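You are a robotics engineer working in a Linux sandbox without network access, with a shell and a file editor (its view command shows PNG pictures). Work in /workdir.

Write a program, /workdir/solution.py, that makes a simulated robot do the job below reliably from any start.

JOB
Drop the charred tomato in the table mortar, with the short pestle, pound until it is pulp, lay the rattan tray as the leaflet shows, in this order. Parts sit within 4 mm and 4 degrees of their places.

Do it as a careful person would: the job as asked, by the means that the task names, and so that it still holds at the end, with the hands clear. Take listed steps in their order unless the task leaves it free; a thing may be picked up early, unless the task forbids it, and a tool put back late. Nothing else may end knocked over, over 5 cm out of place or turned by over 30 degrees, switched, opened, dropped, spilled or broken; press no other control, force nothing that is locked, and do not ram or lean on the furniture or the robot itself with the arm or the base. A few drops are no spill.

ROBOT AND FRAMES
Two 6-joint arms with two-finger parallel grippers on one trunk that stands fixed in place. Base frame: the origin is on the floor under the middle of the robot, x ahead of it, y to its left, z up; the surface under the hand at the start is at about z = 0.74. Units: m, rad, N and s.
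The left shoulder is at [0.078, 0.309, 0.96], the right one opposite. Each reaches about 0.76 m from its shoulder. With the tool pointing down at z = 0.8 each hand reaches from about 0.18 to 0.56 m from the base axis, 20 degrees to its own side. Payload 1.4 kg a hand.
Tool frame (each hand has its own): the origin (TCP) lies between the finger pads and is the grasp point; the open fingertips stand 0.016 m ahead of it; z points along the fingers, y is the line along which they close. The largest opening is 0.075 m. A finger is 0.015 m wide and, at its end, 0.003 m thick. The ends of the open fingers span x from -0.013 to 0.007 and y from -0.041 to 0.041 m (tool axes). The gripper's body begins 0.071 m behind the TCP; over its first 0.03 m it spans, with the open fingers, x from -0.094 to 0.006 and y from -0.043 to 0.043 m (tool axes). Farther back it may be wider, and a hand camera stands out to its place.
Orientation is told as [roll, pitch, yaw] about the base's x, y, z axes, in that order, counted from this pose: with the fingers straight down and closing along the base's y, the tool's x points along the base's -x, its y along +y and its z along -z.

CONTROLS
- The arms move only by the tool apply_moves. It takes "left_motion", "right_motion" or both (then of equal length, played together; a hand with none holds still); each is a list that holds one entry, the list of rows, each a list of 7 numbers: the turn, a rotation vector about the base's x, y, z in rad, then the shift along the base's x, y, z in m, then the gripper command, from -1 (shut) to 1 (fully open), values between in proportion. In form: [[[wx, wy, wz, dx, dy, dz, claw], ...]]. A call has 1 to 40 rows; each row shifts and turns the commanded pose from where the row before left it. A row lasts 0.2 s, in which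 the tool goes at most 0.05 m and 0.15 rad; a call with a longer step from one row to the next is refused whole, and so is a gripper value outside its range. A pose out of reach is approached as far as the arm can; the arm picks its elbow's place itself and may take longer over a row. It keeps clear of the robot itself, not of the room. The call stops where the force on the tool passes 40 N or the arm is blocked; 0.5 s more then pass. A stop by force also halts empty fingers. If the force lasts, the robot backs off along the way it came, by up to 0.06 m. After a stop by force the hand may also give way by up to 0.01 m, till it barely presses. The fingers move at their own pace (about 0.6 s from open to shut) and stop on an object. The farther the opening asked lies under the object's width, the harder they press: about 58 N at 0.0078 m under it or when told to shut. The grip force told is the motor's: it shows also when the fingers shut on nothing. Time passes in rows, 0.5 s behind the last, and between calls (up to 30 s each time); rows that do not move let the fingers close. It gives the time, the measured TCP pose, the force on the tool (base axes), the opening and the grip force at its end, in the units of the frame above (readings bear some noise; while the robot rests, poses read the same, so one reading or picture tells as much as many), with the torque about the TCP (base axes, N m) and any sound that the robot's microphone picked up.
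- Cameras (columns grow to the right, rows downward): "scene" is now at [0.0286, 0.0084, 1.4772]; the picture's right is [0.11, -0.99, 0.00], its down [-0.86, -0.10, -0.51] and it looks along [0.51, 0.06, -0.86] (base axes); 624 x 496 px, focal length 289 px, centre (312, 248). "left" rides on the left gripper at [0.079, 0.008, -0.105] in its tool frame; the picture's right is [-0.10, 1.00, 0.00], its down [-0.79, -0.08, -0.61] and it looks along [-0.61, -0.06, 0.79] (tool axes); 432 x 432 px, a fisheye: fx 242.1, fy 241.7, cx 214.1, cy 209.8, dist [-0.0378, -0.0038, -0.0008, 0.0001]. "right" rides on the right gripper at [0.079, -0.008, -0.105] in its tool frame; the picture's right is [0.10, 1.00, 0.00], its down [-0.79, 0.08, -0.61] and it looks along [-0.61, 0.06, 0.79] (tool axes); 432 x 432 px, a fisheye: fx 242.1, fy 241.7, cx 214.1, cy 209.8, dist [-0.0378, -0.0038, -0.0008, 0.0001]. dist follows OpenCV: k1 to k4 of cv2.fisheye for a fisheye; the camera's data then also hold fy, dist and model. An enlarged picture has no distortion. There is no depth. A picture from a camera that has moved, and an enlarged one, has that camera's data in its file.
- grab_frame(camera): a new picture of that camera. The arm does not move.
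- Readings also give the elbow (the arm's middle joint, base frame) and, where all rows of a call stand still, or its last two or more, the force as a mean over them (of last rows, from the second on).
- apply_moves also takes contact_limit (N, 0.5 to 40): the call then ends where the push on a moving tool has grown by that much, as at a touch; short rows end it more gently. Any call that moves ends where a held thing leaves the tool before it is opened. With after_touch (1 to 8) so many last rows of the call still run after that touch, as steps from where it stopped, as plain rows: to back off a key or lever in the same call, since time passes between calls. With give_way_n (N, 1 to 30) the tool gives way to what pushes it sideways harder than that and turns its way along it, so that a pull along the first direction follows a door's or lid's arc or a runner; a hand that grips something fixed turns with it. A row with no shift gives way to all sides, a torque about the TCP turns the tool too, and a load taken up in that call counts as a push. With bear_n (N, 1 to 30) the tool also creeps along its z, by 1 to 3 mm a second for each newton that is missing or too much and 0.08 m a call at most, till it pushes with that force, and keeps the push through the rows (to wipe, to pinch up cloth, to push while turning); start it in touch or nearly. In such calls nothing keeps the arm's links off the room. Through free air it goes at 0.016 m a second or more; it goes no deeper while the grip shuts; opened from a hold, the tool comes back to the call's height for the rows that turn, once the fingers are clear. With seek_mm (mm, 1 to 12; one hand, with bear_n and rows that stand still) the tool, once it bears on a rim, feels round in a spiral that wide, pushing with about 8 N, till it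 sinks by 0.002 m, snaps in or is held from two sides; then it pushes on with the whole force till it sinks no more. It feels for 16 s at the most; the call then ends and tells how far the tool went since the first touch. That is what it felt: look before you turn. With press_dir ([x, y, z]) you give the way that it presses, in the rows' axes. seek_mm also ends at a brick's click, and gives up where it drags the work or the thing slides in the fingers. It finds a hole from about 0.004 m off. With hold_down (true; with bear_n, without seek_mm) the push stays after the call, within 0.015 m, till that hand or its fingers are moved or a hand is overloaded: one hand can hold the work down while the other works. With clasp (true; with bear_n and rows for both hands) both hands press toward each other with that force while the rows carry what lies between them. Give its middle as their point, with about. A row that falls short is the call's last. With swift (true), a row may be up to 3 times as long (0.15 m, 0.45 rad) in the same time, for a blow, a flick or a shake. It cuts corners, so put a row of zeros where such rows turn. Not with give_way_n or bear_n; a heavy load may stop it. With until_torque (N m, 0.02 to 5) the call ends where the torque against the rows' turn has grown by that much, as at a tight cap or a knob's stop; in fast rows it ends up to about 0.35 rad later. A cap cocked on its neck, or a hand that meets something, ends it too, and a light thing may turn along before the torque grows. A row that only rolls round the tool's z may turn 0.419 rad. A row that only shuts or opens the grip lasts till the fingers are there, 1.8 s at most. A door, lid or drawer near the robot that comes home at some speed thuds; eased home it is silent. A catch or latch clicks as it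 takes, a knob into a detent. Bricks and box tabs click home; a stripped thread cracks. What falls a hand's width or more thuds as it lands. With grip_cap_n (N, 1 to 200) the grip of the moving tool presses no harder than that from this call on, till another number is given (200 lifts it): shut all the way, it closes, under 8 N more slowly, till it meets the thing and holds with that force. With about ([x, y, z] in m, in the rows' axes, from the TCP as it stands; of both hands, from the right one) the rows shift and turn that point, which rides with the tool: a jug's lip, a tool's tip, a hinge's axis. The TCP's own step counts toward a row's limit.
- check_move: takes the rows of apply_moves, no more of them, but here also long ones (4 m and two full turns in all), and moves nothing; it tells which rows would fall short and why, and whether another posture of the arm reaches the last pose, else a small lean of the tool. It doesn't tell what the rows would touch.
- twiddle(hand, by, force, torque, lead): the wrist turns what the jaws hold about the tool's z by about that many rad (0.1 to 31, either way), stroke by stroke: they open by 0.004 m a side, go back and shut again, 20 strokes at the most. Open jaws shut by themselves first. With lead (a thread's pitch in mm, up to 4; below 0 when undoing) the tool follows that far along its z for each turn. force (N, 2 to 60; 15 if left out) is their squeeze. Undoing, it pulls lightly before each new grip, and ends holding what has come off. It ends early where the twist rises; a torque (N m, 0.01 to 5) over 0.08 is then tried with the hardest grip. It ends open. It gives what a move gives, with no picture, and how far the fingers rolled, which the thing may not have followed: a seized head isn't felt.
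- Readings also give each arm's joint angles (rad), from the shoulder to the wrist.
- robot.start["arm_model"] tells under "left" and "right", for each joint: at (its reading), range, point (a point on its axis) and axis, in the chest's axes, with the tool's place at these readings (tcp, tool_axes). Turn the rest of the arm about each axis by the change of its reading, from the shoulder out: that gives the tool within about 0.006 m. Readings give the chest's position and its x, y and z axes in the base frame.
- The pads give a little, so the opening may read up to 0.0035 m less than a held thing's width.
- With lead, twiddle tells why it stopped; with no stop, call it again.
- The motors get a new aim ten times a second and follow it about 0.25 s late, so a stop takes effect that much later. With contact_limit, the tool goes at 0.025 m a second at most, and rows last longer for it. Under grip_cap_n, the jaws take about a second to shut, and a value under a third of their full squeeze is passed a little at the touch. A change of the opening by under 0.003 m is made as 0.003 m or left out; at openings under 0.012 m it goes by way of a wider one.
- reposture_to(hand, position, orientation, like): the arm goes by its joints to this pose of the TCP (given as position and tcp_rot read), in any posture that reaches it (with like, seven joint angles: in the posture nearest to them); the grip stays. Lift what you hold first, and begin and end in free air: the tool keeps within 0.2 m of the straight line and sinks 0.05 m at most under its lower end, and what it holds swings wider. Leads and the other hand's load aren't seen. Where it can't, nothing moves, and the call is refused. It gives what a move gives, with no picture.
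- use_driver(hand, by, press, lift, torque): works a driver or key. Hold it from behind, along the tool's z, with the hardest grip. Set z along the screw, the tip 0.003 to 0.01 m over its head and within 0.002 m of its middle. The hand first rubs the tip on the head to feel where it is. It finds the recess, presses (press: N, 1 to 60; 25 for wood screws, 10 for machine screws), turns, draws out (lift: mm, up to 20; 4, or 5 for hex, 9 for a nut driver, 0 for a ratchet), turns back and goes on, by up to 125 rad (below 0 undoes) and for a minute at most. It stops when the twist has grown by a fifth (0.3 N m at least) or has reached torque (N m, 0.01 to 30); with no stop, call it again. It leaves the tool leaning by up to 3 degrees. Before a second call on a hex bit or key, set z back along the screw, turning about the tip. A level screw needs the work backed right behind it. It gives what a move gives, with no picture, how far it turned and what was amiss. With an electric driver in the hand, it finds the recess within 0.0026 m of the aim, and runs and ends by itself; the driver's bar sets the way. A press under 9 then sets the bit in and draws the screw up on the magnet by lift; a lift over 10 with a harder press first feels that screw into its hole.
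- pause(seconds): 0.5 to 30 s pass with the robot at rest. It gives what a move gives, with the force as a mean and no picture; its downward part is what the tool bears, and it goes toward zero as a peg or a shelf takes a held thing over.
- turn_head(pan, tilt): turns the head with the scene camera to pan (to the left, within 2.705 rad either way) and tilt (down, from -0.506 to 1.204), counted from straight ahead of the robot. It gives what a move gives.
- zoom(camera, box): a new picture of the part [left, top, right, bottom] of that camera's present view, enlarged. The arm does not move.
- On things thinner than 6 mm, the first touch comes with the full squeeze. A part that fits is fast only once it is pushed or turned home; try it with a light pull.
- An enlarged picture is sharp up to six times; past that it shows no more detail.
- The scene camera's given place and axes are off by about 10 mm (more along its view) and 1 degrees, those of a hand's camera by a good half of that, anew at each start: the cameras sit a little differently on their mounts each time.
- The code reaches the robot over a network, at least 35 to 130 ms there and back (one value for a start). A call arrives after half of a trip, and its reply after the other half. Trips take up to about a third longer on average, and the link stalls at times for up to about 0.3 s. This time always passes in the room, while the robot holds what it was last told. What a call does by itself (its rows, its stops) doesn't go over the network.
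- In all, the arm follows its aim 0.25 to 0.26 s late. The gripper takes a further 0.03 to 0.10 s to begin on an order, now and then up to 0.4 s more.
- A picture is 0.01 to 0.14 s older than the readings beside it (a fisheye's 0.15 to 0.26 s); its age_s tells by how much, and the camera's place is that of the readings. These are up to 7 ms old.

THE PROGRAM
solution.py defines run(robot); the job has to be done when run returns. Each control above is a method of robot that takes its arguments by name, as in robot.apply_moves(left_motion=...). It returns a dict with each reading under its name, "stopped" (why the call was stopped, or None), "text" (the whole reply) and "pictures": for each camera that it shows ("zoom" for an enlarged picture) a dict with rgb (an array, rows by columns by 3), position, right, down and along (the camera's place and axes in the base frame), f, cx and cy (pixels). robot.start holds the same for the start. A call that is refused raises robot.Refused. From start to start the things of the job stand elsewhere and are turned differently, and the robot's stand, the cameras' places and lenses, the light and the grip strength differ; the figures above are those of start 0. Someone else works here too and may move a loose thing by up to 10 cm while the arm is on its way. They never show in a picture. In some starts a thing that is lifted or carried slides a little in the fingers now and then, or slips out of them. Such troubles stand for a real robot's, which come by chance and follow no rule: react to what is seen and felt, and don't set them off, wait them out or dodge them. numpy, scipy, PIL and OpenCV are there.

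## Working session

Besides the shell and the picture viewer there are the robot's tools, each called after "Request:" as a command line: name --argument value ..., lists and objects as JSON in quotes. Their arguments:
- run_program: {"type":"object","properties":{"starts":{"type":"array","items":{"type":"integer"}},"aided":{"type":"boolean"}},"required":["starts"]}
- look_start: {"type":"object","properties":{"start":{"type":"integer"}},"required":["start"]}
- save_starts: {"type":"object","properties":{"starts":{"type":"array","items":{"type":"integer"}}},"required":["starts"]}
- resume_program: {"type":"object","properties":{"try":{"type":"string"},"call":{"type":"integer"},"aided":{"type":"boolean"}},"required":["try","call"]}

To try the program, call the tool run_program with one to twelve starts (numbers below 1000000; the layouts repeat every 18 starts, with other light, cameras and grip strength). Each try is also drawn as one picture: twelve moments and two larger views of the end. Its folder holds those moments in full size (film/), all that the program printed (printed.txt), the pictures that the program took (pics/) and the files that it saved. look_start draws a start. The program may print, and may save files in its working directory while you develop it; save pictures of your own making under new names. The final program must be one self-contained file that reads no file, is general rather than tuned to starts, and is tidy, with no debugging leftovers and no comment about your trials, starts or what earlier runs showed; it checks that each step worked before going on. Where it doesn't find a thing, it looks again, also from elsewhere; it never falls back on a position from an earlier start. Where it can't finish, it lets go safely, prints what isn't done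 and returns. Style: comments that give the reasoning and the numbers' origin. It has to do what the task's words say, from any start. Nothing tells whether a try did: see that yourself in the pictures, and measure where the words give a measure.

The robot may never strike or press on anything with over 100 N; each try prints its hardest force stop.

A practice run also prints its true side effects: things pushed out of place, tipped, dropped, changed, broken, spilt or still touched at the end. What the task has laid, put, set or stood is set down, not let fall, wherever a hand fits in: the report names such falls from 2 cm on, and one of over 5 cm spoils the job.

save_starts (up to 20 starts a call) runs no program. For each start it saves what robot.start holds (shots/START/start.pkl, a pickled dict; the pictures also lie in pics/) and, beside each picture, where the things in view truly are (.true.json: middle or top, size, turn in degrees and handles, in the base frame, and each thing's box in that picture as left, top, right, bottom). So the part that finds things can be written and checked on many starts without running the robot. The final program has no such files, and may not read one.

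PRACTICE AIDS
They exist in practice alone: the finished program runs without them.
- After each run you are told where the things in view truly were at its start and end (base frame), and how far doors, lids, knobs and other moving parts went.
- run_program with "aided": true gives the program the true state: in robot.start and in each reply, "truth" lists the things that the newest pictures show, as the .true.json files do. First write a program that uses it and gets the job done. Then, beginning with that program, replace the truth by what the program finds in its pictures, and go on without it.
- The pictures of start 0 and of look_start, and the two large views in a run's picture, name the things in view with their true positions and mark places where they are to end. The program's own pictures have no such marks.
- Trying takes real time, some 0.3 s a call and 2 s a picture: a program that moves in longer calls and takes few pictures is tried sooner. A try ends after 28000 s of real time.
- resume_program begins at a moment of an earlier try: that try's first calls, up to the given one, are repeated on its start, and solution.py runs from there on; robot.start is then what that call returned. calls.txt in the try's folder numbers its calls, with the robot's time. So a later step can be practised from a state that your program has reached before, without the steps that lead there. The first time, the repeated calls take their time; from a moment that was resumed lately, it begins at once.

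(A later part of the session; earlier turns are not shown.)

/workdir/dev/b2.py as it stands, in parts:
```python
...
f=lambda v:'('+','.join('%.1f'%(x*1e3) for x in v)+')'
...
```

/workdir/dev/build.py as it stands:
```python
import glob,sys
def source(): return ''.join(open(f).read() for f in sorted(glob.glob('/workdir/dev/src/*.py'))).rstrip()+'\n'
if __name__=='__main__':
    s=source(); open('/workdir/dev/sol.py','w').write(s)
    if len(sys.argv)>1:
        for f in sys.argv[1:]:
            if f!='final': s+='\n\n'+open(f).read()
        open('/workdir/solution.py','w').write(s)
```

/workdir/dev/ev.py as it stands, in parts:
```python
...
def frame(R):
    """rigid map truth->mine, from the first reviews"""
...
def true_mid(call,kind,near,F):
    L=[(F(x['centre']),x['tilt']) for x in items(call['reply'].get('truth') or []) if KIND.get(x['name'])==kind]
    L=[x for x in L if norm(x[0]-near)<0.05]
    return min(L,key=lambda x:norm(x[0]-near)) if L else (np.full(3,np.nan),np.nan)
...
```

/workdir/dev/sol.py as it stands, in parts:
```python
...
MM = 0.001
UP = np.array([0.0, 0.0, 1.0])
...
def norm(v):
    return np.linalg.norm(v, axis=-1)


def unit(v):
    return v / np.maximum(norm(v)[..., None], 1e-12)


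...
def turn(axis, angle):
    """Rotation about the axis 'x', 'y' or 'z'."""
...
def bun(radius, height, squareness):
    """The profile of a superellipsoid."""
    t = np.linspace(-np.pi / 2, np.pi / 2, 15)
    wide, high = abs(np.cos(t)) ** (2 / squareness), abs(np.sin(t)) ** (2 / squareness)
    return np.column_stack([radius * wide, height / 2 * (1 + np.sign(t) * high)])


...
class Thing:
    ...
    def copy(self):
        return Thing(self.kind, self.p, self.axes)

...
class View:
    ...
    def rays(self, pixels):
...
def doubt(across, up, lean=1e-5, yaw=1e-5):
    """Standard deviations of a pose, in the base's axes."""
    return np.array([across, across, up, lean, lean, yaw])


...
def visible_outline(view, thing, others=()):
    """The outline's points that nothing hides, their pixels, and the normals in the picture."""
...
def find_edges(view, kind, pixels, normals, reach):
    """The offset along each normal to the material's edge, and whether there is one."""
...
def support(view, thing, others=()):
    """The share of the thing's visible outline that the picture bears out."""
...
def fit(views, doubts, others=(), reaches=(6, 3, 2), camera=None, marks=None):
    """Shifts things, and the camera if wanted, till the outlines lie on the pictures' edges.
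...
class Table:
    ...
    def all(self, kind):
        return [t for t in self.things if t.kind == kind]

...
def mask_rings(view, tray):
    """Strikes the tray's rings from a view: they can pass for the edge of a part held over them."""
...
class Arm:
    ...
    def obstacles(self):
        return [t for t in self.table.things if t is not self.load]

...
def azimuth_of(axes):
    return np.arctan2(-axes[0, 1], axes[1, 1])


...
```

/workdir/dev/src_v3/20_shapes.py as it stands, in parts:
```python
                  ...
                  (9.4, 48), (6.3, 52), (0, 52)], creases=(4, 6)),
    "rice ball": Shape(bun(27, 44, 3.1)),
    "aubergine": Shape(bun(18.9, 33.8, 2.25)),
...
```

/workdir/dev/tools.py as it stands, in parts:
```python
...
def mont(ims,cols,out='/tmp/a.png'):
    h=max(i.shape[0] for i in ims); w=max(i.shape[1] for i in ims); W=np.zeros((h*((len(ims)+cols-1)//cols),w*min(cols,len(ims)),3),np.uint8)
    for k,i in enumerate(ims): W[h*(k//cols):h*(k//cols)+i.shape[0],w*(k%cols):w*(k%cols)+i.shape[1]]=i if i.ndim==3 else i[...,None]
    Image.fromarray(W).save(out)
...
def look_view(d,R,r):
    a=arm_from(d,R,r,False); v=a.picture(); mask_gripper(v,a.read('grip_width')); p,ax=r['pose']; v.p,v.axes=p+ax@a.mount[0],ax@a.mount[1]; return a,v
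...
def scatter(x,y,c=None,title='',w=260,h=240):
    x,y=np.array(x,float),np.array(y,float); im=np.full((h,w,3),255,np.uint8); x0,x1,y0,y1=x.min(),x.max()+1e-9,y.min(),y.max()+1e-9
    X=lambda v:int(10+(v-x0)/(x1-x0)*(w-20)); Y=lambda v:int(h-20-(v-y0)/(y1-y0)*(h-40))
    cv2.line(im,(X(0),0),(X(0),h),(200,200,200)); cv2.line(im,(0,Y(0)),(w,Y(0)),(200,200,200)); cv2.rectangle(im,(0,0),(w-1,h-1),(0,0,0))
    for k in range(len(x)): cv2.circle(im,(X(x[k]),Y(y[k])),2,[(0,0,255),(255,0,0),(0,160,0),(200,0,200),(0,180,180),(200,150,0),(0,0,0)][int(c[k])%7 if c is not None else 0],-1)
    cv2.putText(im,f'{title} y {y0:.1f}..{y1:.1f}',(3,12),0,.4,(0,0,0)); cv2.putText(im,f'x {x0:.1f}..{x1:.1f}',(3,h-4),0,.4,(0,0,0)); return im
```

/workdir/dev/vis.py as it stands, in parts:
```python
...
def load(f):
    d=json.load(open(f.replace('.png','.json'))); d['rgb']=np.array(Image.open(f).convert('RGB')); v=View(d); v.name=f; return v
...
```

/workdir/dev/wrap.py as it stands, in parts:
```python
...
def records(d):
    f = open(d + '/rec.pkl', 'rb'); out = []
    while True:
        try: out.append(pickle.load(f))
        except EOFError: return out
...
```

```bash
cd /workdir/dev; python b2.py 'rice ball' 014; cat > t11.py <<'EOF'
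"""lean of the held rice ball from its outline, against the true tilt"""
from ev import *
from multiprocessing import Pool
def one(d):
  R=records(d); F=frame(R); calls={r['n']:r for r in R if r['kind']=='call'}; out=[]; line=''; last=0
  for r in R:
    if r['kind']=='look' and r['arm']['hold'] and r['arm']['hold'][0]=='rice ball':
        a,v=look_view(d,R,r); p,ax=r['pose']; h=a.load.copy(); h.held_at=h.middle; mask_rings(v,a.table.tray)
        fit([v],{h:doubt(1.5*MM,3*MM,0.1,0.1)},a.obstacles(),(6,4,3,2,2))
        tr,tilt=true_mid(calls[r['n']],'rice ball',h.middle,F); Rz=turn('z',azimuth_of(ax))
        if r['n']-last>12: out.append(line); line=f"{d[14:]} {r['n']} t{np.degrees(np.arccos(-ax[2,2])):.0f}"
        last=r['n']; f=lambda u:'(%.1f,%.1f)'%tuple(np.degrees(u[:2]))
        line+=f" | T{tilt} m{f(a.load.axes[:,2]@Rz)} f{f(h.axes[:,2]@Rz)}"
  return out[1:]+[line]
if __name__=='__main__':
  cv2.setNumThreads(1)
  for o in Pool(2).map(one,sorted(sum([glob.glob(f'/workdir/runs/{a}*') for a in sys.argv[1:]],[])),1): print('\n'.join(o))
EOF
OMP_NUM_THREADS=1 python t11.py 014
```

```text
18 323 r14 pre(1.4,0.2,3.0) *(0.2,0.5,-0.1) (0.5,-0.1,0.2) (0.6,0.1,-0.2) end(-0.3,0.8,0.2)
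18 356 l49 pre(0.7,-1.8,-0.1) *(0.5,-1.4,0.0) (0.0,0.2,-0.4) *(1.2,0.4,-0.2) end(1.5,1.5,0.5)
18 387 r17 pre(1.4,-0.2,1.7) *(0.2,0.2,0.0) (0.3,0.7,0.1) (0.6,-0.1,0.0) end(-0.1,1.2,-0.1)
18 415 r41 pre(-1.4,1.0,0.5) *(-0.2,0.5,1.2) (-1.4,0.7,0.7) (-1.5,0.5,0.3) end(-0.9,1.4,0.8)
19 329 r44 pre(-0.8,0.0,-0.6) *(-0.5,0.1,0.4) (-0.8,-0.1,0.7) (-0.8,0.2,0.6) end(-0.0,1.7,-0.0)
19 358 r32 pre(2.1,1.5,0.9) *(-0.4,1.3,1.0) (0.6,0.6,0.5) (-0.5,0.3,0.2) end(-0.5,1.9,0.4)
19 386 r14 pre(1.4,1.1,2.3) *(0.4,0.5,0.6) (0.4,0.8,-0.1) (0.4,0.5,0.0) end(-0.1,0.2,-0.3)
21 304 r38 pre(-0.2,-0.2,0.4) *(-2.2,-0.2,1.3) *(-0.4,1.3,-1.0) (0.3,1.0,0.4) end(-0.3,1.7,-0.6)
21 330 r31 pre(0.6,0.3,0.1) *(-1.2,0.3,0.5) (-0.0,1.1,0.5) (-0.1,1.1,0.2) end(-0.8,2.0,1.0)
21 366 r14 pre(1.4,1.4,0.6) *(0.3,0.7,-0.7) (0.7,0.3,-0.4) (0.2,1.1,-0.0) end(-0.4,2.0,0.5)
23 322 r46 pre(2.5,1.0,0.8) *(0.8,0.0,-0.4) (1.0,0.4,-0.2) (1.4,0.5,-0.5) end(1.1,0.3,-0.1)
23 350 r31 pre(1.2,0.8,0.5) *(-1.0,0.4,1.1) (0.1,0.7,1.1) (-0.9,0.8,-1.1) end(-0.3,0.7,0.6)
23 381 r14 pre(-0.8,1.5,-0.4) *(-0.9,0.8,0.9) (0.2,0.3,1.4) (-1.3,-0.2,0.5) end(-1.1,-0.6,1.4)
27 315 r49 pre(-11.9,0.0,2.9) *(-9.7,0.1,0.8) (-8.9,0.3,-0.6) *(-6.4,-0.1,2.8) end(-5.6,0.9,2.5)
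27 342 r14 pre(2.2,-0.2,1.1) *(0.4,0.0,0.0) (0.6,0.3,-0.4) (0.6,0.3,-0.9) end(0.0,0.1,-0.8)
27 370 r32 pre(0.2,0.9,-0.2) *(-1.7,0.3,1.4) (-0.4,0.4,0.7) (-0.8,0.3,0.6) end(-1.2,0.9,0.7)
28 359 r14 pre(1.4,-0.7,2.1) *(-0.2,-0.5,0.2) (-0.4,0.1,0.4) (-0.0,-0.2,0.2) end(-0.8,0.6,0.3)
28 393 l46 pre(-2.5,-1.1,0.1) *(-1.0,-0.9,0.9) *(0.7,-0.3,-0.6) (0.7,-0.5,-0.9) end(1.4,0.0,-0.7)
28 422 r17 pre(1.4,0.2,1.9) *(0.1,-0.5,1.0) (0.7,0.2,-0.7) (0.1,0.6,-0.1) end(0.1,-0.0,-1.0)
28 449 r38 pre(1.6,0.3,0.2) *(-0.7,0.5,0.6) (-0.1,0.2,0.7) (-0.3,1.2,-0.1) end(0.2,2.5,0.9)
30 338 r14 pre(-0.7,-0.3,0.5) *(-1.5,-0.3,1.3) (-0.8,0.2,1.8) (-1.2,0.5,1.3) end(-0.8,0.9,0.9)
30 370 l50 pre(-1.0,-0.7,-1.2) *(-0.7,-0.6,-0.5) (0.3,-0.6,-0.5) (0.2,-0.8,-0.5) end(-0.7,1.2,0.0)
30 399 r41 pre(0.7,0.9,1.3) *(-1.8,0.9,1.5) (-1.4,1.0,0.6) (-1.8,0.8,1.0) end(-2.3,1.2,1.0)
30 426 r17 pre(-0.1,0.3,1.9) *(-0.7,-0.1,-0.4) (-0.1,1.3,-0.4) (-0.4,0.8,-0.2) end(0.3,1.9,0.3)
32 311 r14 pre(-0.1,-0.4,0.8) *(-1.2,-0.6,0.7) (-0.6,0.3,0.6) (-0.4,-0.3,0.0) end(-1.2,1.1,0.4)
32 342 l49 pre(-1.6,-1.6,0.1) *(-1.3,-0.8,-0.1) (0.3,0.3,-0.4) (1.2,0.3,0.1) end(-0.1,1.4,0.2)
32 372 r47 pre(-1.8,0.3,0.4) *(-1.5,-0.0,0.1) *(-0.4,0.6,0.4) (-0.3,1.1,0.6) end(-0.9,0.7,0.4)
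32 402 r17 pre(-0.3,1.2,-0.7) *(-0.4,0.9,-0.4) (-0.2,0.6,0.4) (-0.0,0.2,0.3) end(-0.3,0.2,0.9)
33 322 l43 pre(0.9,-0.1,5.0) *(2.4,0.1,1.4) (1.6,-0.5,-1.1) *(1.3,-0.9,0.2) end(0.9,0.4,-0.9)
33 349 r14 pre(0.3,1.0,-0.0) *(-0.3,0.9,0.1) (0.1,0.9,0.0) (-0.3,1.0,0.5) end(0.3,1.2,0.3)
33 379 r41 pre(-2.8,0.2,-0.7) *(-2.0,0.1,1.3) (-1.5,0.8,1.1) (-1.6,0.3,1.4) end(-1.9,1.4,0.3)
34 302 r40 pre(1.2,1.6,1.6) *(-0.3,0.7,0.6) *(1.4,0.9,-0.3) (0.8,0.7,-0.2) end(1.0,0.5,-1.1)
34 335 r23 pre(0.4,1.2,-0.3) *(-0.9,0.7,1.2) *(0.6,1.0,-0.5) (0.7,1.4,-0.6) end(0.3,1.3,-0.6)
34 362 r14 pre(1.4,0.1,1.5) *(0.1,-0.2,0.2) (0.2,-0.1,0.7) (-0.0,-0.2,0.1) end(-0.5,-0.3,-0.5)
014_start18 323 t14 | T1 m(1.4,-0.0) f(-2.3,1.3) | T0 m(0.5,-0.5) f(-3.5,1.1) | T1 m(-0.3,0.0) f(-4.0,0.7)
014_start18 356 t49 | T2 m(1.7,0.1) f(-1.8,0.3) | T1 m(1.2,0.5) f(-2.1,0.2) | T0 m(0.6,0.4) f(-4.4,0.3)
014_start18 387 t17 | T1 m(1.7,0.0) f(-2.5,-0.8) | T0 m(0.2,0.0) f(-2.3,-1.7) | T0 m(0.0,-0.1) f(-3.8,0.5)
014_start18 415 t41 | T1 m(1.3,-0.1) f(-0.9,0.4) | T1 m(1.7,-0.1) f(-2.5,0.3) | T1 m(0.2,0.1) f(-4.0,0.4)
014_start19 329 t44 | T1 m(1.2,0.0) f(2.2,-0.3) | T1 m(1.1,-0.3) f(-3.4,0.3) | T1 m(1.2,-0.2) f(-2.8,-0.2)
014_start19 358 t32 | T1 m(1.3,0.1) f(3.4,1.5) | T2 m(1.9,0.1) f(-1.2,0.6) | T0 m(0.1,0.0) f(-0.6,0.3)
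014_start19 386 t14 | T1 m(0.7,-0.0) f(-2.6,-0.6) | T1 m(0.5,0.2) f(-3.1,0.6) | T0 m(0.2,0.3) f(-1.3,0.4)
014_start21 304 t38 | T1 m(1.1,0.1) f(7.5,0.2) | T2 m(1.5,-0.2) f(-1.8,0.1) | T0 m(0.0,0.0) f(-2.2,0.5)
014_start21 330 t31 | T1 m(1.7,-0.0) f(2.7,0.6) | T1 m(1.3,0.0) f(-1.5,0.3) | T0 m(0.6,0.0) f(-2.5,-0.1)
014_start21 366 t14 | T1 m(1.0,0.2) f(-3.1,-0.0) | T0 m(0.1,0.0) f(-1.2,-1.5) | T0 m(0.2,-0.1) f(-2.4,0.2)
014_start23 322 t46 | T1 m(1.9,0.2) f(2.4,0.4) | T1 m(1.8,-0.5) f(0.8,0.2) | T1 m(0.1,-0.1) f(-2.4,0.1)
014_start23 350 t31 | T1 m(1.8,-0.1) f(3.0,1.7) | T0 m(0.7,-0.2) f(-2.6,-0.3) | T0 m(0.7,-0.1) f(-2.2,0.6)
014_start23 381 t14 | T1 m(0.4,0.4) f(-1.5,-3.7) | T1 m(0.1,-0.1) f(-3.2,0.1) | T1 m(0.2,-0.0) f(-4.6,0.0)
014_start27 315 t49 | T1 m(2.0,0.4) f(3.9,-0.9) | T1 m(1.5,-0.3) f(-10.5,4.1) | T0 m(0.3,-0.0) f(2.4,0.6)
014_start27 342 t14 | T1 m(1.2,-0.2) f(-1.3,-1.4) | T1 m(0.1,0.3) f(-1.9,0.7) | T0 m(0.1,0.0) f(-1.0,1.3)
014_start27 370 t32 | T1 m(1.3,0.1) f(2.5,1.3) | T1 m(0.9,0.2) f(-0.9,0.8) | T1 m(0.7,-0.2) f(-1.1,0.1)
014_start28 359 t14 | T1 m(1.1,-0.1) f(-2.7,-0.0) | T0 m(0.5,0.1) f(-3.9,0.2) | T0 m(-0.1,-0.1) f(-4.3,0.4)
014_start28 393 t46 | T2 m(2.0,-0.0) f(-2.8,0.8) | T1 m(1.7,0.9) f(-2.1,1.3) | T1 m(0.3,-0.0) f(-2.5,0.5)
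014_start28 422 t17 | T1 m(0.8,0.2) f(-2.9,0.9) | T1 m(0.3,0.4) f(-0.4,-0.9) | T0 m(0.2,0.0) f(-1.5,0.3)
014_start28 449 t38 | T1 m(1.5,-0.1) f(5.2,-0.0) | T1 m(1.8,-0.1) f(-0.1,0.2) | T0 m(0.4,0.0) f(-1.7,0.2)
014_start30 338 t14 | T1 m(1.1,0.1) f(-1.9,-1.9) | T1 m(0.7,-0.1) f(-3.6,-0.6) | T0 m(-0.5,-0.0) f(-5.0,0.1)
014_start30 370 t50 | T1 m(1.4,-0.0) f(-3.5,0.4) | T2 m(1.4,0.6) f(-4.4,0.5) | T0 m(0.3,0.2) f(-5.5,0.5)
014_start30 399 t41 | T1 m(1.3,0.1) f(8.6,-0.6) | T2 m(2.5,-0.1) f(-0.9,0.0) | T0 m(-0.3,-0.1) f(-3.3,-0.4)
014_start30 426 t17 | T1 m(1.6,0.4) f(-2.1,-0.2) | T0 m(0.7,-0.1) f(-2.2,-1.5) | T0 m(0.6,-0.0) f(-2.5,-0.3)
014_start32 311 t14 | T1 m(1.1,-0.1) f(-3.2,0.8) | T1 m(0.7,0.1) f(-4.2,1.0) | T0 m(-0.1,0.0) f(-4.3,1.8)
014_start32 342 t49 | T1 m(1.2,0.1) f(-3.1,0.6) | T2 m(1.4,0.7) f(-3.6,1.1) | T1 m(0.8,0.6) f(-5.0,1.3)
014_start32 372 t47 | T1 m(1.4,0.0) f(9.3,0.2) | T2 m(2.0,0.2) f(-3.2,-0.2) | T0 m(0.7,0.1) f(-3.9,0.2)
014_start32 402 t17 | T1 m(1.2,0.1) f(-3.4,1.0) | T2 m(1.6,0.0) f(-1.1,-0.4) | T0 m(-0.3,-0.0) f(-3.0,-0.5)
014_start33 322 t43 | T1 m(2.1,0.1) f(-1.1,2.5) | T1 m(0.8,0.7) f(-2.1,0.6) | T1 m(0.3,-0.1) f(-4.0,0.1)
014_start33 349 t14 | T0 m(0.5,0.0) f(-4.4,-0.4) | T1 m(0.7,-0.2) f(-2.8,-1.0) | T1 m(0.4,-0.0) f(-2.5,-0.1)
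014_start33 379 t41 | T1 m(1.3,-0.4) f(1.7,0.2) | T2 m(2.4,-0.4) f(-1.5,-0.3) | T1 m(-0.3,0.2) f(-3.6,0.9)
014_start34 302 t40 | T1 m(1.8,-0.1) f(3.7,-1.5) | T4 m(1.2,0.1) f(-0.7,3.9) | T4 m(0.4,-0.1) f(-2.3,4.6)
014_start34 335 t23 | T1 m(1.1,-0.1) f(1.5,-1.4) | T1 m(0.9,0.0) f(-1.8,0.1) | T0 m(0.2,-0.3) f(-2.2,-0.6)
014_start34 362 t14 | T1 m(0.9,0.4) f(2.3,-4.2) | T0 m(0.2,0.3) f(-1.5,-0.2) | T0 m(0.2,0.1) f(-0.9,0.8)
```

```bash
cd /workdir/dev; cat slides.py; python slides.py 012 013 014 2>&1 | tail -70
```

```text
from tools import *
for d in sorted(sum([glob.glob(f'/workdir/runs/{a}*') for a in sys.argv[1:]],[])):
    out=[]
    for r in records(d):
        if r['kind']=='look' and r['arm']['hold'] and r['before']['arm']['hold']:
            a,b=r['before']['arm']['hold'],r['arm']['hold']; dp=(Thing(*b).middle-Thing(*a).middle)*1e3; dr=np.degrees(np.cross(a[2][:,2],b[2][:,2]))
            if norm(dp)>(6 if a[0] in('tomato','mortar','pestle') else 3) or norm(dr)>(7 if a[0]=='mortar' else 4): out.append(f"{r['n']}{a[0][:3]}{np.round(dp).astype(int)}{np.round(dr).astype(int) if a[0] not in ROUND else ''}".replace('  ',' ').replace('[ ','['))
    print(d[14:],*out)
012_start20 129mor[-4 4 -2][-6 -2 2] 264bas[-4 1 -1][-4 0 2] 266bas[0 0 8][0 4 0] 276bas[4 1 1][-1 -5 1] 296bas[-4 1 -2][-3 -1 2] 330ric[2 0 -4]
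012_start21
012_start22 124mor[-4 5 -3][-7 -1 3] 154mor[1  8 -11][5 3 -3] 296mor[-4 -11 11][0 -1 0] 320mor[-5 4 -2][-7 -4 2] 345aub[-2 0 -3] 432bas[-3 0 -1][2 0 -1] 445bas[-3 0 -3][2 0 -1] 469bas[-5 0 -1][4 -1 -2] 471bas[2 0 3][0 -1 0] 542ric[-3 0 2]
012_start24 173aub[-2 1 -2] 271aub[-3 0 -5] 278aub[2 0 3] 301aub[-1 0 -5] 331aub[-2 0 -6] 412bas[-3 0 -3][2 -1 -1]
012_start25 120mor[-6 -4 -1][6 -1 -2] 144aub[-2 -1 -3] 290bas[-4 -1 -3][3 0 -1]
012_start26 125mor[-7 4 -4][-7 -2 2] 224aub[-2 0 -3] 267bas[-4 0 -2][3 0 -1] 289bas[-4 0 -4][3 0 -1] 309bas[-4 0 -1][-3 0 2]
012_start29 128mor[-5 -3 -3][6 1 -2] 257bas[-3 -1 -1][3 0 -1] 279bas[0 -2 -3][0 -1 0] 302ric[-3 0 1] 366ric[-3 1 1]
012_start31 121mor[-2 -3 -2][7 -1 -3] 148aub[-3 1 -3] 251aub[-3 -1 -5] 279aub[-2 0 -3] 314aub[-2 1 -4] 346aub[-3 2 -5] 370aub[-2 0 -3] 394bas[-3 0 -2][3 -1 -2] 439bas[-3 -1 -2][2 1 -1]
013_start18
013_start19
013_start21
013_start23
013_start27
013_start28
013_start30
013_start32
013_start33
013_start34
014_start18 123mor[-5 -4 -2][5 0 -3] 172aub[-2 0 -5] 270bas[-4 -1 -2][4 0 -2] 297bas[-7 0 -2][-4 -1 2] 323ric[-2 0 -3]
014_start19 124mor[-4 5 -4][-5 -1 2] 201aub[-2 0 -3] 227aub[-2 0 -3] 250bas[-4 -1 -1][3 -2 -2] 273bas[-5 -1 -2][4 -1 -2] 306bas[-3 1 -1][-3 0 1]
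014_start21 120mor[-4 6 -2][-5 -3 1] 234bas[-4 -1 -2][3 -1 -1] 260bas[-5 -1 -2][4 0 -2] 281bas[-4 0 0][-3 -1 2]
014_start23 126mor[-3 4 -4][-6 -1 2] 182aub[3 0 4] 280bas[-8 -1 -3][4 -3 -2] 299bas[-3 0 -3][-3 0 2]
014_start27 124mor[-2 3 -6][-7 -1 3] 174aub[-2 0 -3] 195aub[-3 0 -4] 239bas[-4 0 -2][2 0 -2] 264bas[-5 1 -2][-4 -1 2] 290bas[-6 -1 -3][4 0 -2] 315ric[0 0 -3] 319ric[4 1 0]
014_start28 174aub[-3 0 -3] 197aub[-3 1 -3] 216aub[-3 -1 -4] 289bas[-4 0 -2][-4 0 2] 291bas[3 -1 -2][-1 -5 1] 314bas[-1 2 7][0 3 -1] 337bas[-5 -1 -1][4 -2 -2]
014_start30 135mor[-3 -5 -3][5 1 -3] 243aub[-3 0 -2] 265bas[0 1 -3][0 1 0] 290bas[-4 -2 -4][3 0 -2]
014_start32 120mor[-4 -4 -4][6 -1 -3] 211aub[-2 -1 -2] 288bas[-4 0 0][-3 0 2]
014_start33 129mor[-6 -4 3][9 -4 -2] 174aub[-3 0 -4] 246bas[-4 0 -3][2 0 -1] 273bas[-3 0 0][-3 0 1] 322ric[-1 0 -4]
014_start34 125mor[-5 5 -5][-8 -4 2] 218aub[-2 0 -3] 240bas[-3 -1 -3][2 -1 -1] 260bas[-5 -1 -4][3 -1 -2] 282bas[-5 1 -1][-3 -1 2]
```

```bash
cd /workdir/dev; python balls.py 012 013 | cut -c1-100; grep -h SETBACK ../runs/01[234]*/log.txt | cut -d' ' -f3- | sort | uniq -c | sort -rn | cut -c1-150
```

```text
012_start20 393 r tilt 51 az 57 | w52 b(-1,0,20)t1 k(0,-0,-1) | w54 b(-2,-0,-2)t0 k(2,-0,-1) | w45 b
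012_start20 427 r tilt 14 az 33 | w52 b(-0,0,22)t0 k(-0,0,-1) | w56 b(-2,0,-2)t0 k(-0,0,-1) | w46 b(
012_start20 460 r tilt 32 az 49 | w51 b(-1,1,18)t0 k(1,0,-1) | w52 b(-2,1,-2)t0 k(-0,1,-1) | w46 b(-
012_start22 512 r tilt 45 az 46 | w52 b(0,0,22)t1 k(1,1,-1) | w52 b(0,0,21)t1 k(1,1,-1) | w51 b(-1,1
012_start22 546 r tilt 33 az 52 | w52 b(-3,1,22)t1 k(1,1,-1) | w53 b(-3,-1,-2)t0 k(1,1,-1) | w44 b(-
012_start22 572 r tilt 15 az 36 | w53 b(-0,1,21)t2 k(-0,1,-1) | w57 b(-1,1,-2)t0 k(-0,1,-1) | w44 b(
012_start24 505 l tilt 36 az -27 | w52 b(1,1,19)t0 k(1,1,-1) | w53 b(1,1,18)t0 k(1,-0,-1) | w51 b(-0
012_start24 541 r tilt 45 az 50 | w51 b(-3,2,19)t0 k(0,1,-1) | w53 b(-3,2,-2)t0 k(0,1,-1) | w44 b(-4
012_start24 572 r tilt 18 az 35 | w51 b(-2,1,16)t0 k(0,0,-1) | w55 b(-3,1,-2)t0 k(-0,1,-1) | w45 b(-
012_start25 314 r tilt 39 az 36 | w51 b(-3,2,20)t3 k(0,1,0) | w52 b(-3,2,19)t4 k(0,1,0) | w50 b(-4,3
012_start25 347 r tilt 15 az 30 | w51 b(-4,0,15)t1 k(-0,0,-1) | w53 b(-5,1,-2)t1 k(-1,1,-1) | w44 b(
012_start25 376 r tilt 24 az 49 | w51 b(-3,0,18)t2 k(0,-0,-1) | w53 b(-5,2,-2)t0 k(0,-0,-1) | w44 b(
012_start26 333 r tilt 37 az 34 | w51 b(-2,1,17)t0 k(0,1,-1) | w51 b(-3,2,16)t1 k(0,1,-1) | w50 b(-3
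012_start26 369 r tilt 24 az 53 | w52 b(-1,0,14)t0 k(-0,1,-1) | w52 b(-2,-1,-2)t0 k(-1,0,-1) | w43 b
012_start26 412 r tilt 15 az 37 | w52 b(-1,1,22)t0 k(0,1,-1) | w56 b(-1,1,-2)t0 k(0,1,-1) | w46 b(-1
012_start29 306 r tilt 42 az 36 | w52 b(1,2,24)t0 k(-0,1,-1) | w56 b(-1,3,-2)t0 k(-2,2,-1) | w46 b(-
012_start29 340 r tilt 21 az 36 | w52 b(-3,1,17)t1 k(0,1,-1) | w55 b(-3,2,-2)t0 k(0,1,-1) | w46 b(-3
012_start29 370 r tilt 15 az 13 | w52 b(0,0,22)t0 k(0,0,-1) | w55 b(0,0,-2)t0 k(0,0,-1) | w45 b(0,0,
012_start31 474 r tilt 54 az 54 | w52 b(-1,2,23)t1 k(-0,2,-1) | w55 b(-1,3,-2)t0 k(1,2,-1) | w46 b(-
012_start31 504 r tilt 14 az 38 | w51 b(1,3,25)t1 k(0,1,-1) | w55 b(2,2,-2)t0 k(0,1,-1) | w44 b(2,2,
012_start31 533 r tilt 42 az 53 | w51 b(-4,2,22)t1 k(1,1,-1) | w54 b(-5,1,-2)t1 k(0,1,-1) | w46 b(-5
      9 SETBACK the aubergine cannot be set down as it is held
      7 63 SETBACK no arm can bring the tomato to its place
      4 SETBACK the rice ball is not where it was
      2 SETBACK the mortar does not go into its place
      2 SETBACK the basket is not where it was
      2 SETBACK the aubergine is not where it was
      1 SETBACK the right arm fell short
      1 SETBACK the rice ball is not between the fingers
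      1 SETBACK the basket is not between the fingers
      1 SETBACK stopped in row 7 (left hand): the held thing left the tool; the commanded pose is now the measured one
      1 SETBACK stopped in row 6 (right hand): the held thing left the tool; the commanded pose is now the measured one
      1 SETBACK stopped in row 4 (right hand): the held thing left the tool; the commanded pose is now the measured one
      1 SETBACK stopped in row 3 (right hand): the held thing left the tool; the commanded pose is now the measured one
      1 63 SETBACK too many attempts at one step
      1 60 SETBACK the tomato is not where it was
```

```bash
cd /workdir/dev; cat > t12.py <<'EOF'
"""edge residuals of the rice ball against the polar angle on its profile"""
from ev import *
from multiprocessing import Pool
def one(d):
  R=records(d); out=[]
  for r in R:
    if r['kind']!='look': continue
    held=r['arm']['hold'] and r['arm']['hold'][0]=='rice ball'
    p,ax=r['pose']
    if not held and not any(t[0]=='rice ball' and norm(t[1]-p)<0.12 and t[1][2]<0.76 for t in r['table']['things']): continue
    a,v=look_view(d,R,r)
    for b in [a.load] if held else [t for t in a.table.all('rice ball') if norm(t.p-p)<0.12 and t.p[2]<0.76]:
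        others=[t for t in a.table.things if t is not b]; h=b.copy()
        fit([v],{h:doubt(1*MM,1*MM,0.002)},others,(4,3,2))
        pts,px,nr=visible_outline(v,h,others)
        if len(pts)<20: continue
        off,found=find_edges(v,'rice ball',px,nr,3)
        out.append(dict(d=d,n=r['n'],held=bool(held),eye=(v.p-h.p)@h.axes,rays=v.rays(px+nr*off[:,None])[found]@h.axes,pts=((pts-h.p)@h.axes)[found],off=(off*norm(pts-v.p)/v.focal[0])[found],z=p[2],pos=b.p))
  return out
if __name__=='__main__':
  cv2.setNumThreads(1)
  O=sum(Pool(2).map(one,sorted(sum([glob.glob(f'/workdir/runs/{a}*') for a in sys.argv[1:]],[])),1),[]); pickle.dump(O,open('/tmp/ball.pkl','wb'))
  ims=[]
  for held in (False,True):
    for lo,hi in ((-90,15),(15,30),(30,90)):
      S=[o for o in O if o['held']==held and lo<np.degrees(np.arctan2(o['eye'][2]-0.022,norm(o['eye'][:2])))<=hi]
      X=[];Y=[]
      for o in S:
        e=unit(o['eye']-0.022*UP); s=unit(np.cross(UP,e)); u=np.cross(e,s); q=o['pts']-0.022*UP
        X+=list(np.degrees(np.arctan2(q@s,q@u))); Y+=list(np.clip(o['off']*1e3,-1.5,1.5))
      ims.append(scatter(X,Y,None,f'held {held} elev {lo}..{hi} n{len(S)}',480,300))
  mont(ims,3)
EOF
OMP_NUM_THREADS=1 python t12.py 014
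```

```text
(no output)
```

View /tmp/a.png

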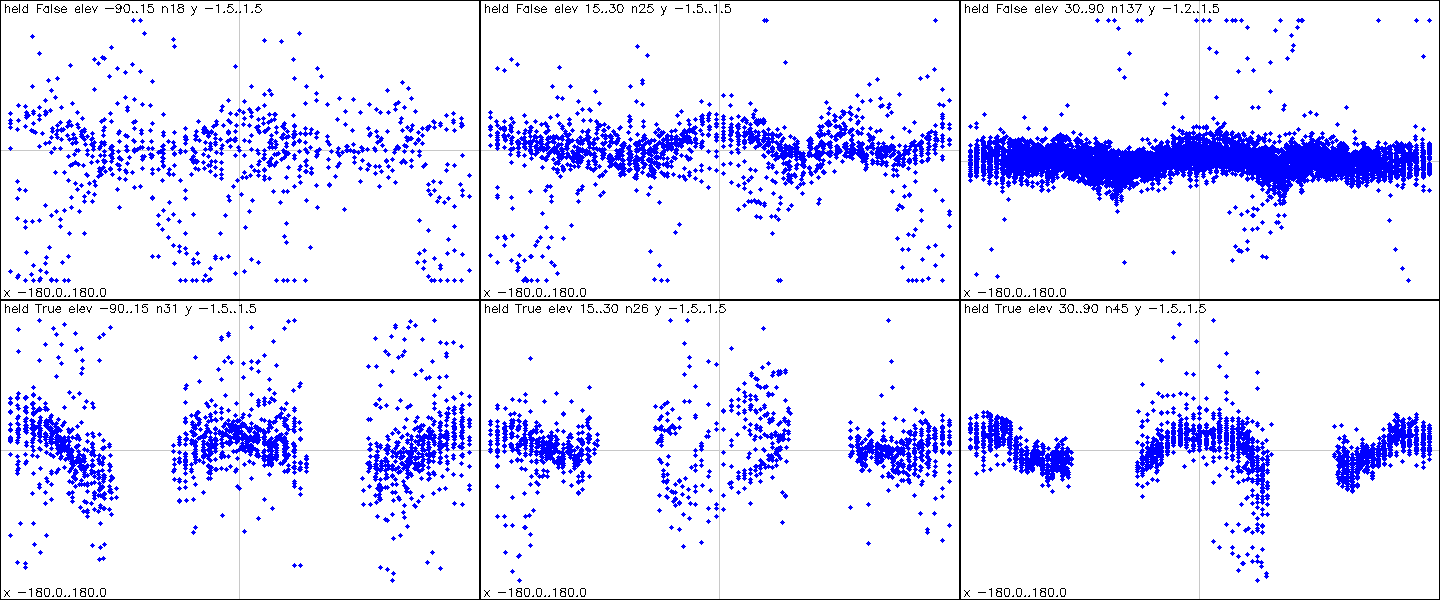

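```bash
cd /workdir/dev; cat > t13.py <<'EOF'
from tools import *
from scipy.sparse import lil_matrix
O=[o for o in pickle.load(open('/tmp/ball.pkl','rb')) if len(o['rays'])>25 and not('start27' in o['d'] and 309<o['n']<320)]
eye=np.vstack([np.tile(o['eye'],(len(o['rays']),1)) for o in O]); rays=np.vstack([o['rays'] for o in O]); pts=np.vstack([o['pts'] for o in O]); idx=np.concatenate([[k]*len(o['rays']) for k,o in enumerate(O)])
# outward normal of the old model at the points, made square to the ray
q=(pts-0.022*UP)*1e3; r=norm(q[:,:2]); n=np.c_[unit(q[:,:2])*((r/27)**2.1/27)[:,None],np.sign(q[:,2])*(abs(q[:,2])/22)**2.1/22]; n=unit(n); n=unit(n-rays*(n*rays).sum(1)[:,None])
h=((eye-0.022*UP)*n).sum(1)*1e3   # support value
nr,nz=norm(n[:,:2]),n[:,2]; dist=norm(eye-pts)
def solve(sup,x0):
    def res(x):
        e=h-sup(x); out=[]
        for k in range(len(O)):
            m=M[k]; A=np.vstack([np.c_[n[m],np.ones(len(m))],np.diag([.15,.15,.15,2.])]); b=np.r_[e[m],0,0,0,0]; w=np.r_[W[m],1,1,1,1]
            s=np.linalg.lstsq(A*w[:,None],b*w,rcond=None)[0]; E[m]=(b-A@s)[:-4]; out.append((b-A@s)*w)
        return np.concatenate(out)
    M=[np.flatnonzero(idx==k) for k in range(len(O))]; W=np.ones(len(h)); E=np.zeros(len(h))
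    for _ in range(4): x0=least_squares(res,x0).x; W[:]=1/np.sqrt(1+(E/.2)**2)
    return x0,E.copy()
def se(x): m=x[2]/(x[2]-1); return ((x[0]*nr)**m+(x[1]/2*abs(nz))**m)**(1/m)
def poly(x): P=bun(*x); return (np.c_[nr,nz]@(P-[0,x[1]/2]).T).max(1)
ims=[]
held=np.array([O[k]['held'] for k in idx])
for f in (se,poly):
    x,E=solve(f,np.array([27,44,3.1])); print(f.__name__,x,np.median(abs(E)))
    a=np.degrees(np.arcsin(nz))
    for hd in (0,1): print(hd,' '.join('%d:%.2f'%(b,np.median(E[(abs(a-b)<5)&(held==hd)])) for b in range(-85,90,10)))
EOF
OMP_NUM_THREADS=1 python t13.py 2>/dev/null; python - <<'EOF'
import json
for t in json.load(open('/workdir/shots/0/pics/000_scene.true.json'))['things']:
    if 'ball' in t['name']: print(t)
EOF
```

```text
se [26.82 44.86  3.  ] 0.066404485875169
0 -85:nan -75:-0.02 -65:-0.75 -55:-0.07 -45:-0.02 -35:-0.02 -25:0.00 -15:0.02 -5:0.02 5:0.02 15:0.02 25:-0.01 35:-0.02 45:0.01 55:0.00 65:-0.01 75:-0.01 85:-0.05
1 -85:nan -75:0.03 -65:0.01 -55:-0.01 -45:-0.00 -35:0.08 -25:-0.01 -15:-0.09 -5:-0.12 5:-0.01 15:nan 25:nan 35:-0.21 45:-0.09 55:0.07 65:0.08 75:-0.01 85:-0.01
poly [26.88 44.97  2.99] 0.0771305557262704
0 -85:nan -75:-0.05 -65:-0.66 -55:-0.05 -45:-0.03 -35:0.03 -25:-0.03 -15:0.04 -5:0.01 5:0.02 15:0.04 25:-0.04 35:0.01 45:-0.01 55:0.01 65:0.01 75:-0.04 85:-0.07
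1 -85:nan -75:0.01 -65:0.03 -55:-0.01 -45:-0.02 -35:0.12 -25:-0.04 -15:-0.04 -5:-0.12 5:-0.06 15:nan 25:nan 35:-0.25 45:-0.10 55:0.06 65:0.10 75:-0.02 85:-0.03
{'name': 'sticky rice ball', 'centre': [0.381, -0.376, 0.767], 'size': [0.054, 0.054, 0.044], 'yaw': -88.0, 'tilt': 0, 'foot_top_z': [0.745, 0.789], 'box': [455, 279, 478, 297]}
{'name': 'sticky rice ball', 'centre': [0.466, -0.373, 0.767], 'size': [0.054, 0.054, 0.044], 'yaw': -88.0, 'tilt': 0, 'foot_top_z': [0.745, 0.789]}
{'name': 'sticky rice ball', 'centre': [0.551, -0.37, 0.767], 'size': [0.054, 0.054, 0.044], 'yaw': -88.0, 'tilt': 0, 'foot_top_z': [0.745, 0.789]}
```

```bash
cd /workdir/dev; rm -rf src_v4; cp -r src src_v4; sed -i 's/bun(27, 44, 3.1)/bun(26.9, 45, 3)/' src/20_shapes.py; cat > t11.py <<'EOF'
"""lean of the held rice ball from its outline, against the true tilt"""
from ev import *
from multiprocessing import Pool
def one(d):
  R=records(d); F=frame(R); calls={r['n']:r for r in R if r['kind']=='call'}; out=[]; last=0
  for r in R:
    if r['kind']=='look' and r['arm']['hold'] and r['arm']['hold'][0]=='rice ball':
        a,v=look_view(d,R,r); p,ax=r['pose']; mask_rings(v,a.table.tray); Rz=turn('z',azimuth_of(ax)); row=[]
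        k=0 if r['n']-last>12 else k+1; last=r['n']
        for lean in (0.002,0.1):
            h=a.load.copy(); h.held_at=h.middle
            for _ in range(2): fit([v],{h:doubt(1.5*MM,3*MM,lean,lean)},a.obstacles(),(4,3,2))
            tr,tilt=true_mid(calls[r['n']],'rice ball',h.middle,F)
            row+=[*((tr-h.middle)@Rz*1e3),support(v,h,a.obstacles())]
        out.append([int(d.split('start')[1]),r['n'],k,np.degrees(np.arccos(-ax[2,2])),tilt,*np.degrees(((h.axes[:,2]-a.load.axes[:,2])@Rz)[:2]),*row])
  return out
if __name__=='__main__':
  cv2.setNumThreads(1)
  A=np.array(sum(Pool(2).map(one,sorted(sum([glob.glob(f'/workdir/runs/{a}*') for a in sys.argv[1:]],[])),1),[])); np.save('/tmp/t11.npy',A)
  print('pitch roll | err fixed, support | err free, support')
  for k in range(3):
    for lo,hi in ((0,25),(25,37),(37,70)):
      S=A[(A[:,2]==k)&(A[:,4]<3)&(A[:,3]>=lo)&(A[:,3]<hi)&(abs(A[:,7])<4)][:,5:]; print(k,lo,len(S),S.mean(0).round(1),S.std(0).round(1))
  print(A[(A[:,2]>0)&((A[:,4]>=3)|(abs(A[:,5])>2.5)|(abs(A[:,6])>2))].round(1))
EOF
OMP_NUM_THREADS=1 python t11.py 014 012
```

```text
pitch roll | err fixed, support | err free, support
0 0 27 [-1.8 -1.2 -0.5  0.3  0.6  0.9 -0.5  0.3  0.8  0.9] [2.9 2.4 0.8 0.5 0.9 0.1 0.6 0.5 0.7 0.1]
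0 25 8 [ 2.   1.3 -1.6  0.4  1.2  0.9 -1.4  0.4  1.2  0.9] [2.8 1.2 0.7 0.3 0.7 0.  0.5 0.4 0.5 0.1]
0 37 21 [ 3.2  0.2 -1.4  0.   0.9  0.9 -1.2  0.   0.8  0.9] [3.9 0.6 1.1 0.6 0.7 0.1 0.9 0.6 0.6 0.1]
1 0 26 [-2.9 -0.6  0.4  0.4  0.   1.   0.3  0.4  0.3  1. ] [1.3 1.2 0.5 0.4 0.4 0.1 0.5 0.4 0.5 0.1]
1 25 8 [-1.4  0.4  0.5  0.6  0.   0.7  0.4  0.5  0.   0.7] [0.7 0.4 0.7 0.5 0.3 0.1 0.8 0.5 0.4 0.1]
1 37 21 [-2.   0.2 -0.1  0.5 -0.1  0.8 -0.5  0.5 -0.1  0.8] [2.1 0.5 0.7 0.5 0.4 0.1 1.  0.5 0.4 0.1]
2 0 26 [-3.1  0.   0.3  0.4 -0.2  1.   0.1  0.4  0.2  1. ] [1.3 1.  0.4 0.4 0.5 0.  0.4 0.4 0.5 0. ]
2 25 8 [-1.2  0.1  0.1  0.7 -0.6  0.7 -0.   0.6 -0.6  0.7] [1.1 0.4 0.5 0.3 0.8 0.1 0.5 0.3 0.8 0.1]
2 37 20 [-1.6  0.3  0.2  0.4 -0.   0.9 -0.1  0.4 -0.   0.9] [1.3 0.3 0.5 0.6 0.5 0.1 0.5 0.5 0.5 0.1]
[[ 20.  425.    1.   14.8   1.   -3.3  -0.1   0.3  -0.1  -0.3   1.    0.2  -0.1  -0.1   1. ]
 [ 20.  427.    2.   14.5   1.   -3.8  -0.1  -0.    0.2   0.1   1.   -0.2   0.2   0.6   1. ]
 [ 22.  510.    1.   42.8   2.   -4.   -0.3   1.1   0.3  -0.3   0.9  -0.3   0.3  -0.1   0.9]
 [ 22.  512.    2.   44.9   0.   -3.2   0.3   1.1   0.4   0.3   1.    0.2   0.5   0.4   0.9]
 [ 22.  570.    1.   14.9   2.   -3.7   0.4   1.1   0.5   0.6   1.    1.    0.4   0.9   1. ]
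 [ 22.  572.    2.   14.9   2.   -2.5   1.2   0.    0.8  -0.3   1.   -0.    0.7  -0.1   1. ]
 [ 24.  570.    1.   16.5   1.   -3.3  -2.1   0.9  -0.1  -0.2   1.    0.7  -0.1   0.2   1. ]
 [ 24.  572.    2.   18.2   0.   -3.3  -1.1   0.5  -0.2  -0.7   1.    0.3  -0.2  -0.2   1. ]
 [ 25.  312.    1.   37.3   5.    1.6  -0.1  -0.9   0.    0.7   0.9  -0.3  -0.    0.5   0.9]
 [ 25.  314.    2.   38.7   3.    1.5   0.9  -1.    0.6  -0.3   0.9  -0.5   0.6  -0.5   0.9]
 [ 25.  347.    2.   14.9   0.   -2.   -2.6   0.6   0.4  -0.1   1.    0.6   0.6   0.    1. ]
 [ 25.  376.    2.   24.    2.   -2.1  -2.3   0.6   0.4  -1.4   0.9   0.2   0.5  -0.9   0.9]
 [ 26.  410.    1.   14.5   1.   -4.3  -1.6   0.1  -0.2  -0.2   1.   -0.   -0.1   0.3   1. ]
 [ 26.  412.    2.   14.6   0.   -4.3  -0.4  -0.    0.4   0.1   1.   -0.1   0.4   0.5   1. ]
 [ 29.  338.    1.   19.3   1.   -4.   -0.2   0.3   0.4  -0.7   0.9  -0.2   0.2   0.    0.9]
 [ 29.  340.    2.   20.8   0.   -4.3  -0.2   0.2   0.6  -0.2   0.9  -0.4   0.5   0.6   0.9]
 [ 29.  368.    1.   15.5   1.   -3.   -1.2   0.3   0.5   0.4   0.8   0.2   0.6   0.7   0.8]
 [ 29.  370.    2.   15.4   0.   -3.9  -0.2  -0.1   0.2  -0.2   1.   -0.2   0.2   0.1   1. ]
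 [ 31.  472.    1.   52.7   1.   -2.8   0.3   0.1   1.3  -0.6   0.9   0.1   1.2  -0.8   0.9]
 [ 31.  502.    1.   14.9   0.   -2.7  -2.5  -0.1   0.6   0.1   1.   -0.2   0.7   0.3   1. ]
 [ 31.  504.    2.   14.2   0.   -5.7  -0.3   1.1   0.9  -0.2   1.    0.5   1.    0.7   1. ]
 [ 31.  531.    1.   39.5   2.   -2.6   0.4  -0.2   1.   -0.4   0.7  -0.5   0.9  -0.4   0.7]
 [ 31.  533.    2.   42.5   1.   -2.5   0.4   0.    1.   -0.1   0.7  -0.3   0.9  -0.1   0.7]
 [ 18.  325.    1.   14.4   0.   -3.4   1.9   0.7  -0.1   0.2   1.    0.5  -0.2   0.6   1. ]
 [ 18.  327.    2.   15.2   1.   -3.5   0.7   0.7   0.1  -0.1   1.    0.5  -0.    0.4   1. ]
 [ 18.  360.    2.   50.5   0.   -2.7   0.5   0.4   0.5   0.1   0.9  -0.3   0.4  -0.    0.9]
 [ 18.  391.    2.   18.2   0.   -4.    0.4   0.6   0.1   0.1   1.    0.4  -0.    0.6   1. ]
 [ 19.  388.    1.   14.2   1.   -4.6   0.8   0.6   0.7  -0.2   1.    0.5   0.6   0.2   1. ]
 [ 21.  368.    1.   15.    0.   -1.1  -2.1   1.1   0.   -0.6   1.    1.1   0.1  -0.6   1. ]
 [ 23.  352.    1.   32.5   0.   -2.6   0.6   1.    0.7   0.1   0.7   0.9   0.6   0.1   0.7]
 [ 23.  383.    1.   14.7   1.   -3.3   0.1   0.8   0.4   0.5   1.    0.8   0.4   0.7   1. ]
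 [ 23.  385.    2.   14.6   1.   -5.6   0.1  -0.2  -0.2  -0.9   1.   -0.7  -0.2  -0.2   1. ]
 [ 27.  317.    1.   49.6   1.   -9.3   0.5  -1.9  -0.    0.4   0.6  -4.3   0.4   0.4   0.5]
 [ 27.  319.    2.   50.8   0.    6.1   0.8  -5.   -0.    2.3   0.5  -7.8  -0.3   4.1   0.6]
 [ 27.  374.    2.   32.4   1.   -2.8   0.4  -0.1   0.3   0.    0.6   0.3   0.3  -0.5   0.7]
 [ 28.  361.    1.   14.6   0.   -4.8   0.6  -0.6   0.    0.9   0.9  -0.7  -0.    1.2   0.9]
 [ 28.  363.    2.   15.2   0.   -4.2   0.7  -0.3  -0.2   0.8   0.9  -0.4  -0.3   1.1   0.9]
 [ 28.  395.    1.   46.2   1.   -2.6   0.2   0.4  -0.2  -0.5   0.9  -0.4  -0.2  -0.3   0.9]
 [ 28.  424.    1.   17.4   1.    0.3  -2.2   0.6   0.2  -0.    1.    0.4   0.3   0.1   1. ]
 [ 30.  340.    1.   14.2   1.   -4.5  -0.4  -0.1   0.2   0.8   1.   -0.3   0.2   1.2   1. ]
 [ 30.  342.    2.   15.5   0.   -4.5   0.5  -0.5   0.5   0.3   0.9  -0.7   0.5   0.7   0.9]
 [ 30.  372.    1.   49.5   2.   -4.5  -0.3  -0.9  -0.5  -0.2   0.9  -1.1  -0.4  -0.2   0.8]
 [ 30.  374.    2.   50.6   0.   -4.1   0.   -0.2  -0.7  -0.1   0.9  -0.8  -0.6  -0.2   0.9]
 [ 30.  428.    1.   17.5   0.   -2.9  -2.2   0.2   1.2  -0.4   1.    0.    1.3  -0.    1. ]
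 [ 32.  313.    1.   14.4   1.   -4.9   1.6  -0.5   0.3   0.7   1.   -0.7   0.2   1.1   1. ]
 [ 32.  315.    2.   15.2   0.   -4.3   2.   -0.3  -0.2   0.    1.   -0.5  -0.4   0.4   1. ]
 [ 32.  346.    2.   49.8   1.   -2.6   0.4   1.5   0.2   0.5   0.9   1.    0.3   0.4   1. ]
 [ 32.  374.    1.   46.1   2.   -3.   -0.2  -0.5   0.6   0.4   0.7  -0.4   0.6   0.1   0.8]
 [ 32.  376.    2.   47.4   0.   -2.8   0.1   0.1   1.1   0.4   0.8  -0.2   1.    0.3   0.8]
 [ 32.  404.    1.   16.2   2.   -3.3  -0.2  -0.2   0.5   0.5   1.   -0.3   0.5   0.8   1. ]
 [ 32.  406.    2.   18.1   0.   -2.9  -0.7   0.2   0.    0.2   1.    0.    0.1   0.6   1. ]
 [ 33.  326.    2.   44.8   1.   -2.9   0.4   0.2  -0.9   0.6   0.9  -0.8  -0.7   0.7   1. ]
 [ 33.  351.    1.   14.1   1.   -4.2  -1.    0.3   0.7  -0.1   1.    0.2   0.8   0.4   1. ]
 [ 33.  353.    2.   14.4   1.   -3.3   0.3  -0.    0.8   0.4   1.   -0.    0.8   0.6   1. ]
 [ 34.  304.    1.   40.9   4.   -0.2   4.2   1.3   0.9  -0.2   0.8   0.9   0.7  -0.1   0.9]
 [ 34.  306.    2.   41.8   4.   -1.    5.1   0.9   0.3  -0.3   0.8   0.5   0.4  -0.    0.9]]
```

```bash
cd /workdir/runs; for f in $(grep -l "left the tool" */log.txt); do echo "== $f"; grep -E "PICK|left the tool|NEW|LOST|not between" $f | grep -B1 -A3 "SETBACK stopped" | cut -c1-210; done
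```

```text
== 008_start0/log.txt
== 008_start3/log.txt
== 010_start0/log.txt
329 500   !! stopped in row 8 (right hand): the held thing left the tool; the commanded pose is now the measured one ['stopped in row 8 (right hand): the held thing left the tool; the commanded pose is now the 
329 500 SETBACK stopped in row 8 (right hand): the held thing left the tool; the commanded pose is now the measured one
355 530 PICK left rice ball [ 371.8 -303.9  745. ] tilt 54
365 550   !! stopped in row 5 (left hand): the held thing left the tool; the commanded pose is now the measured one ['stopped in row 5 (left hand): the held thing left the tool; the commanded pose is now the me
365 550 SETBACK stopped in row 5 (left hand): the held thing left the tool; the commanded pose is now the measured one
386 576 PICK left rice ball [ 369.9 -298.8  745. ] tilt 51
418 625 PICK right rice ball [ 453.8 -364.3  745. ] tilt 39
449 671 PICK right rice ball [ 538.5 -361.   745. ] tilt 15
== 012_start20/log.txt
365 602   !! stopped in row 4 (right hand): the held thing left the tool; the commanded pose is now the measured one ['stopped in row 4 (right hand): the held thing left the tool; the commanded pose is now the 
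365 602 SETBACK stopped in row 4 (right hand): the held thing left the tool; the commanded pose is now the measured one
369 606 PICK right rice ball [ 413.8 -357.7  745. ] tilt 51
380 625 PICK right rice ball [ 500.9 -355.3  745. ] tilt 51
415 680 PICK right rice ball [ 413.8 -357.7  745. ] tilt 15
== 012_start22/log.txt
433 617   !! stopped in row 7 (left hand): the held thing left the tool; the commanded pose is now the measured one ['heard: thud', 'stopped in row 7 (left hand): the held thing left the tool; the commanded pos
433 617 SETBACK stopped in row 7 (left hand): the held thing left the tool; the commanded pose is now the measured one
434 619 SETBACK the basket is not between the fingers
438 622 review NEW basket [483.1 352.  745. ] 0
438 622 PICK left basket [579.8 347.9 745. ] tilt 30
== 012_start24/log.txt
485 788   !! stopped in row 3 (right hand): the held thing left the tool; the commanded pose is now the measured one ['stopped in row 3 (right hand): the held thing left the tool; the commanded pose is now the 
485 788 SETBACK stopped in row 3 (right hand): the held thing left the tool; the commanded pose is now the measured one
489 792 PICK left rice ball [ 397.9 -192.7  745. ] tilt 36
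528 863 PICK right rice ball [ 390.3 -362.   745. ] tilt 45
557 912 PICK right rice ball [ 559.2 -343.5  745. ] tilt 18
== 012_start26/log.txt
394 632   !! stopped in row 6 (right hand): the held thing left the tool; the commanded pose is now the measured one ['stopped in row 6 (right hand): the held thing left the tool; the commanded pose is now the 
394 632 SETBACK stopped in row 6 (right hand): the held thing left the tool; the commanded pose is now the measured one
395 634 SETBACK the rice ball is not between the fingers
399 636 review NEW rice ball [ 357.4 -361.3  745. ] 0
399 636 PICK right rice ball [ 357.4 -361.3  745. ] tilt 15
```

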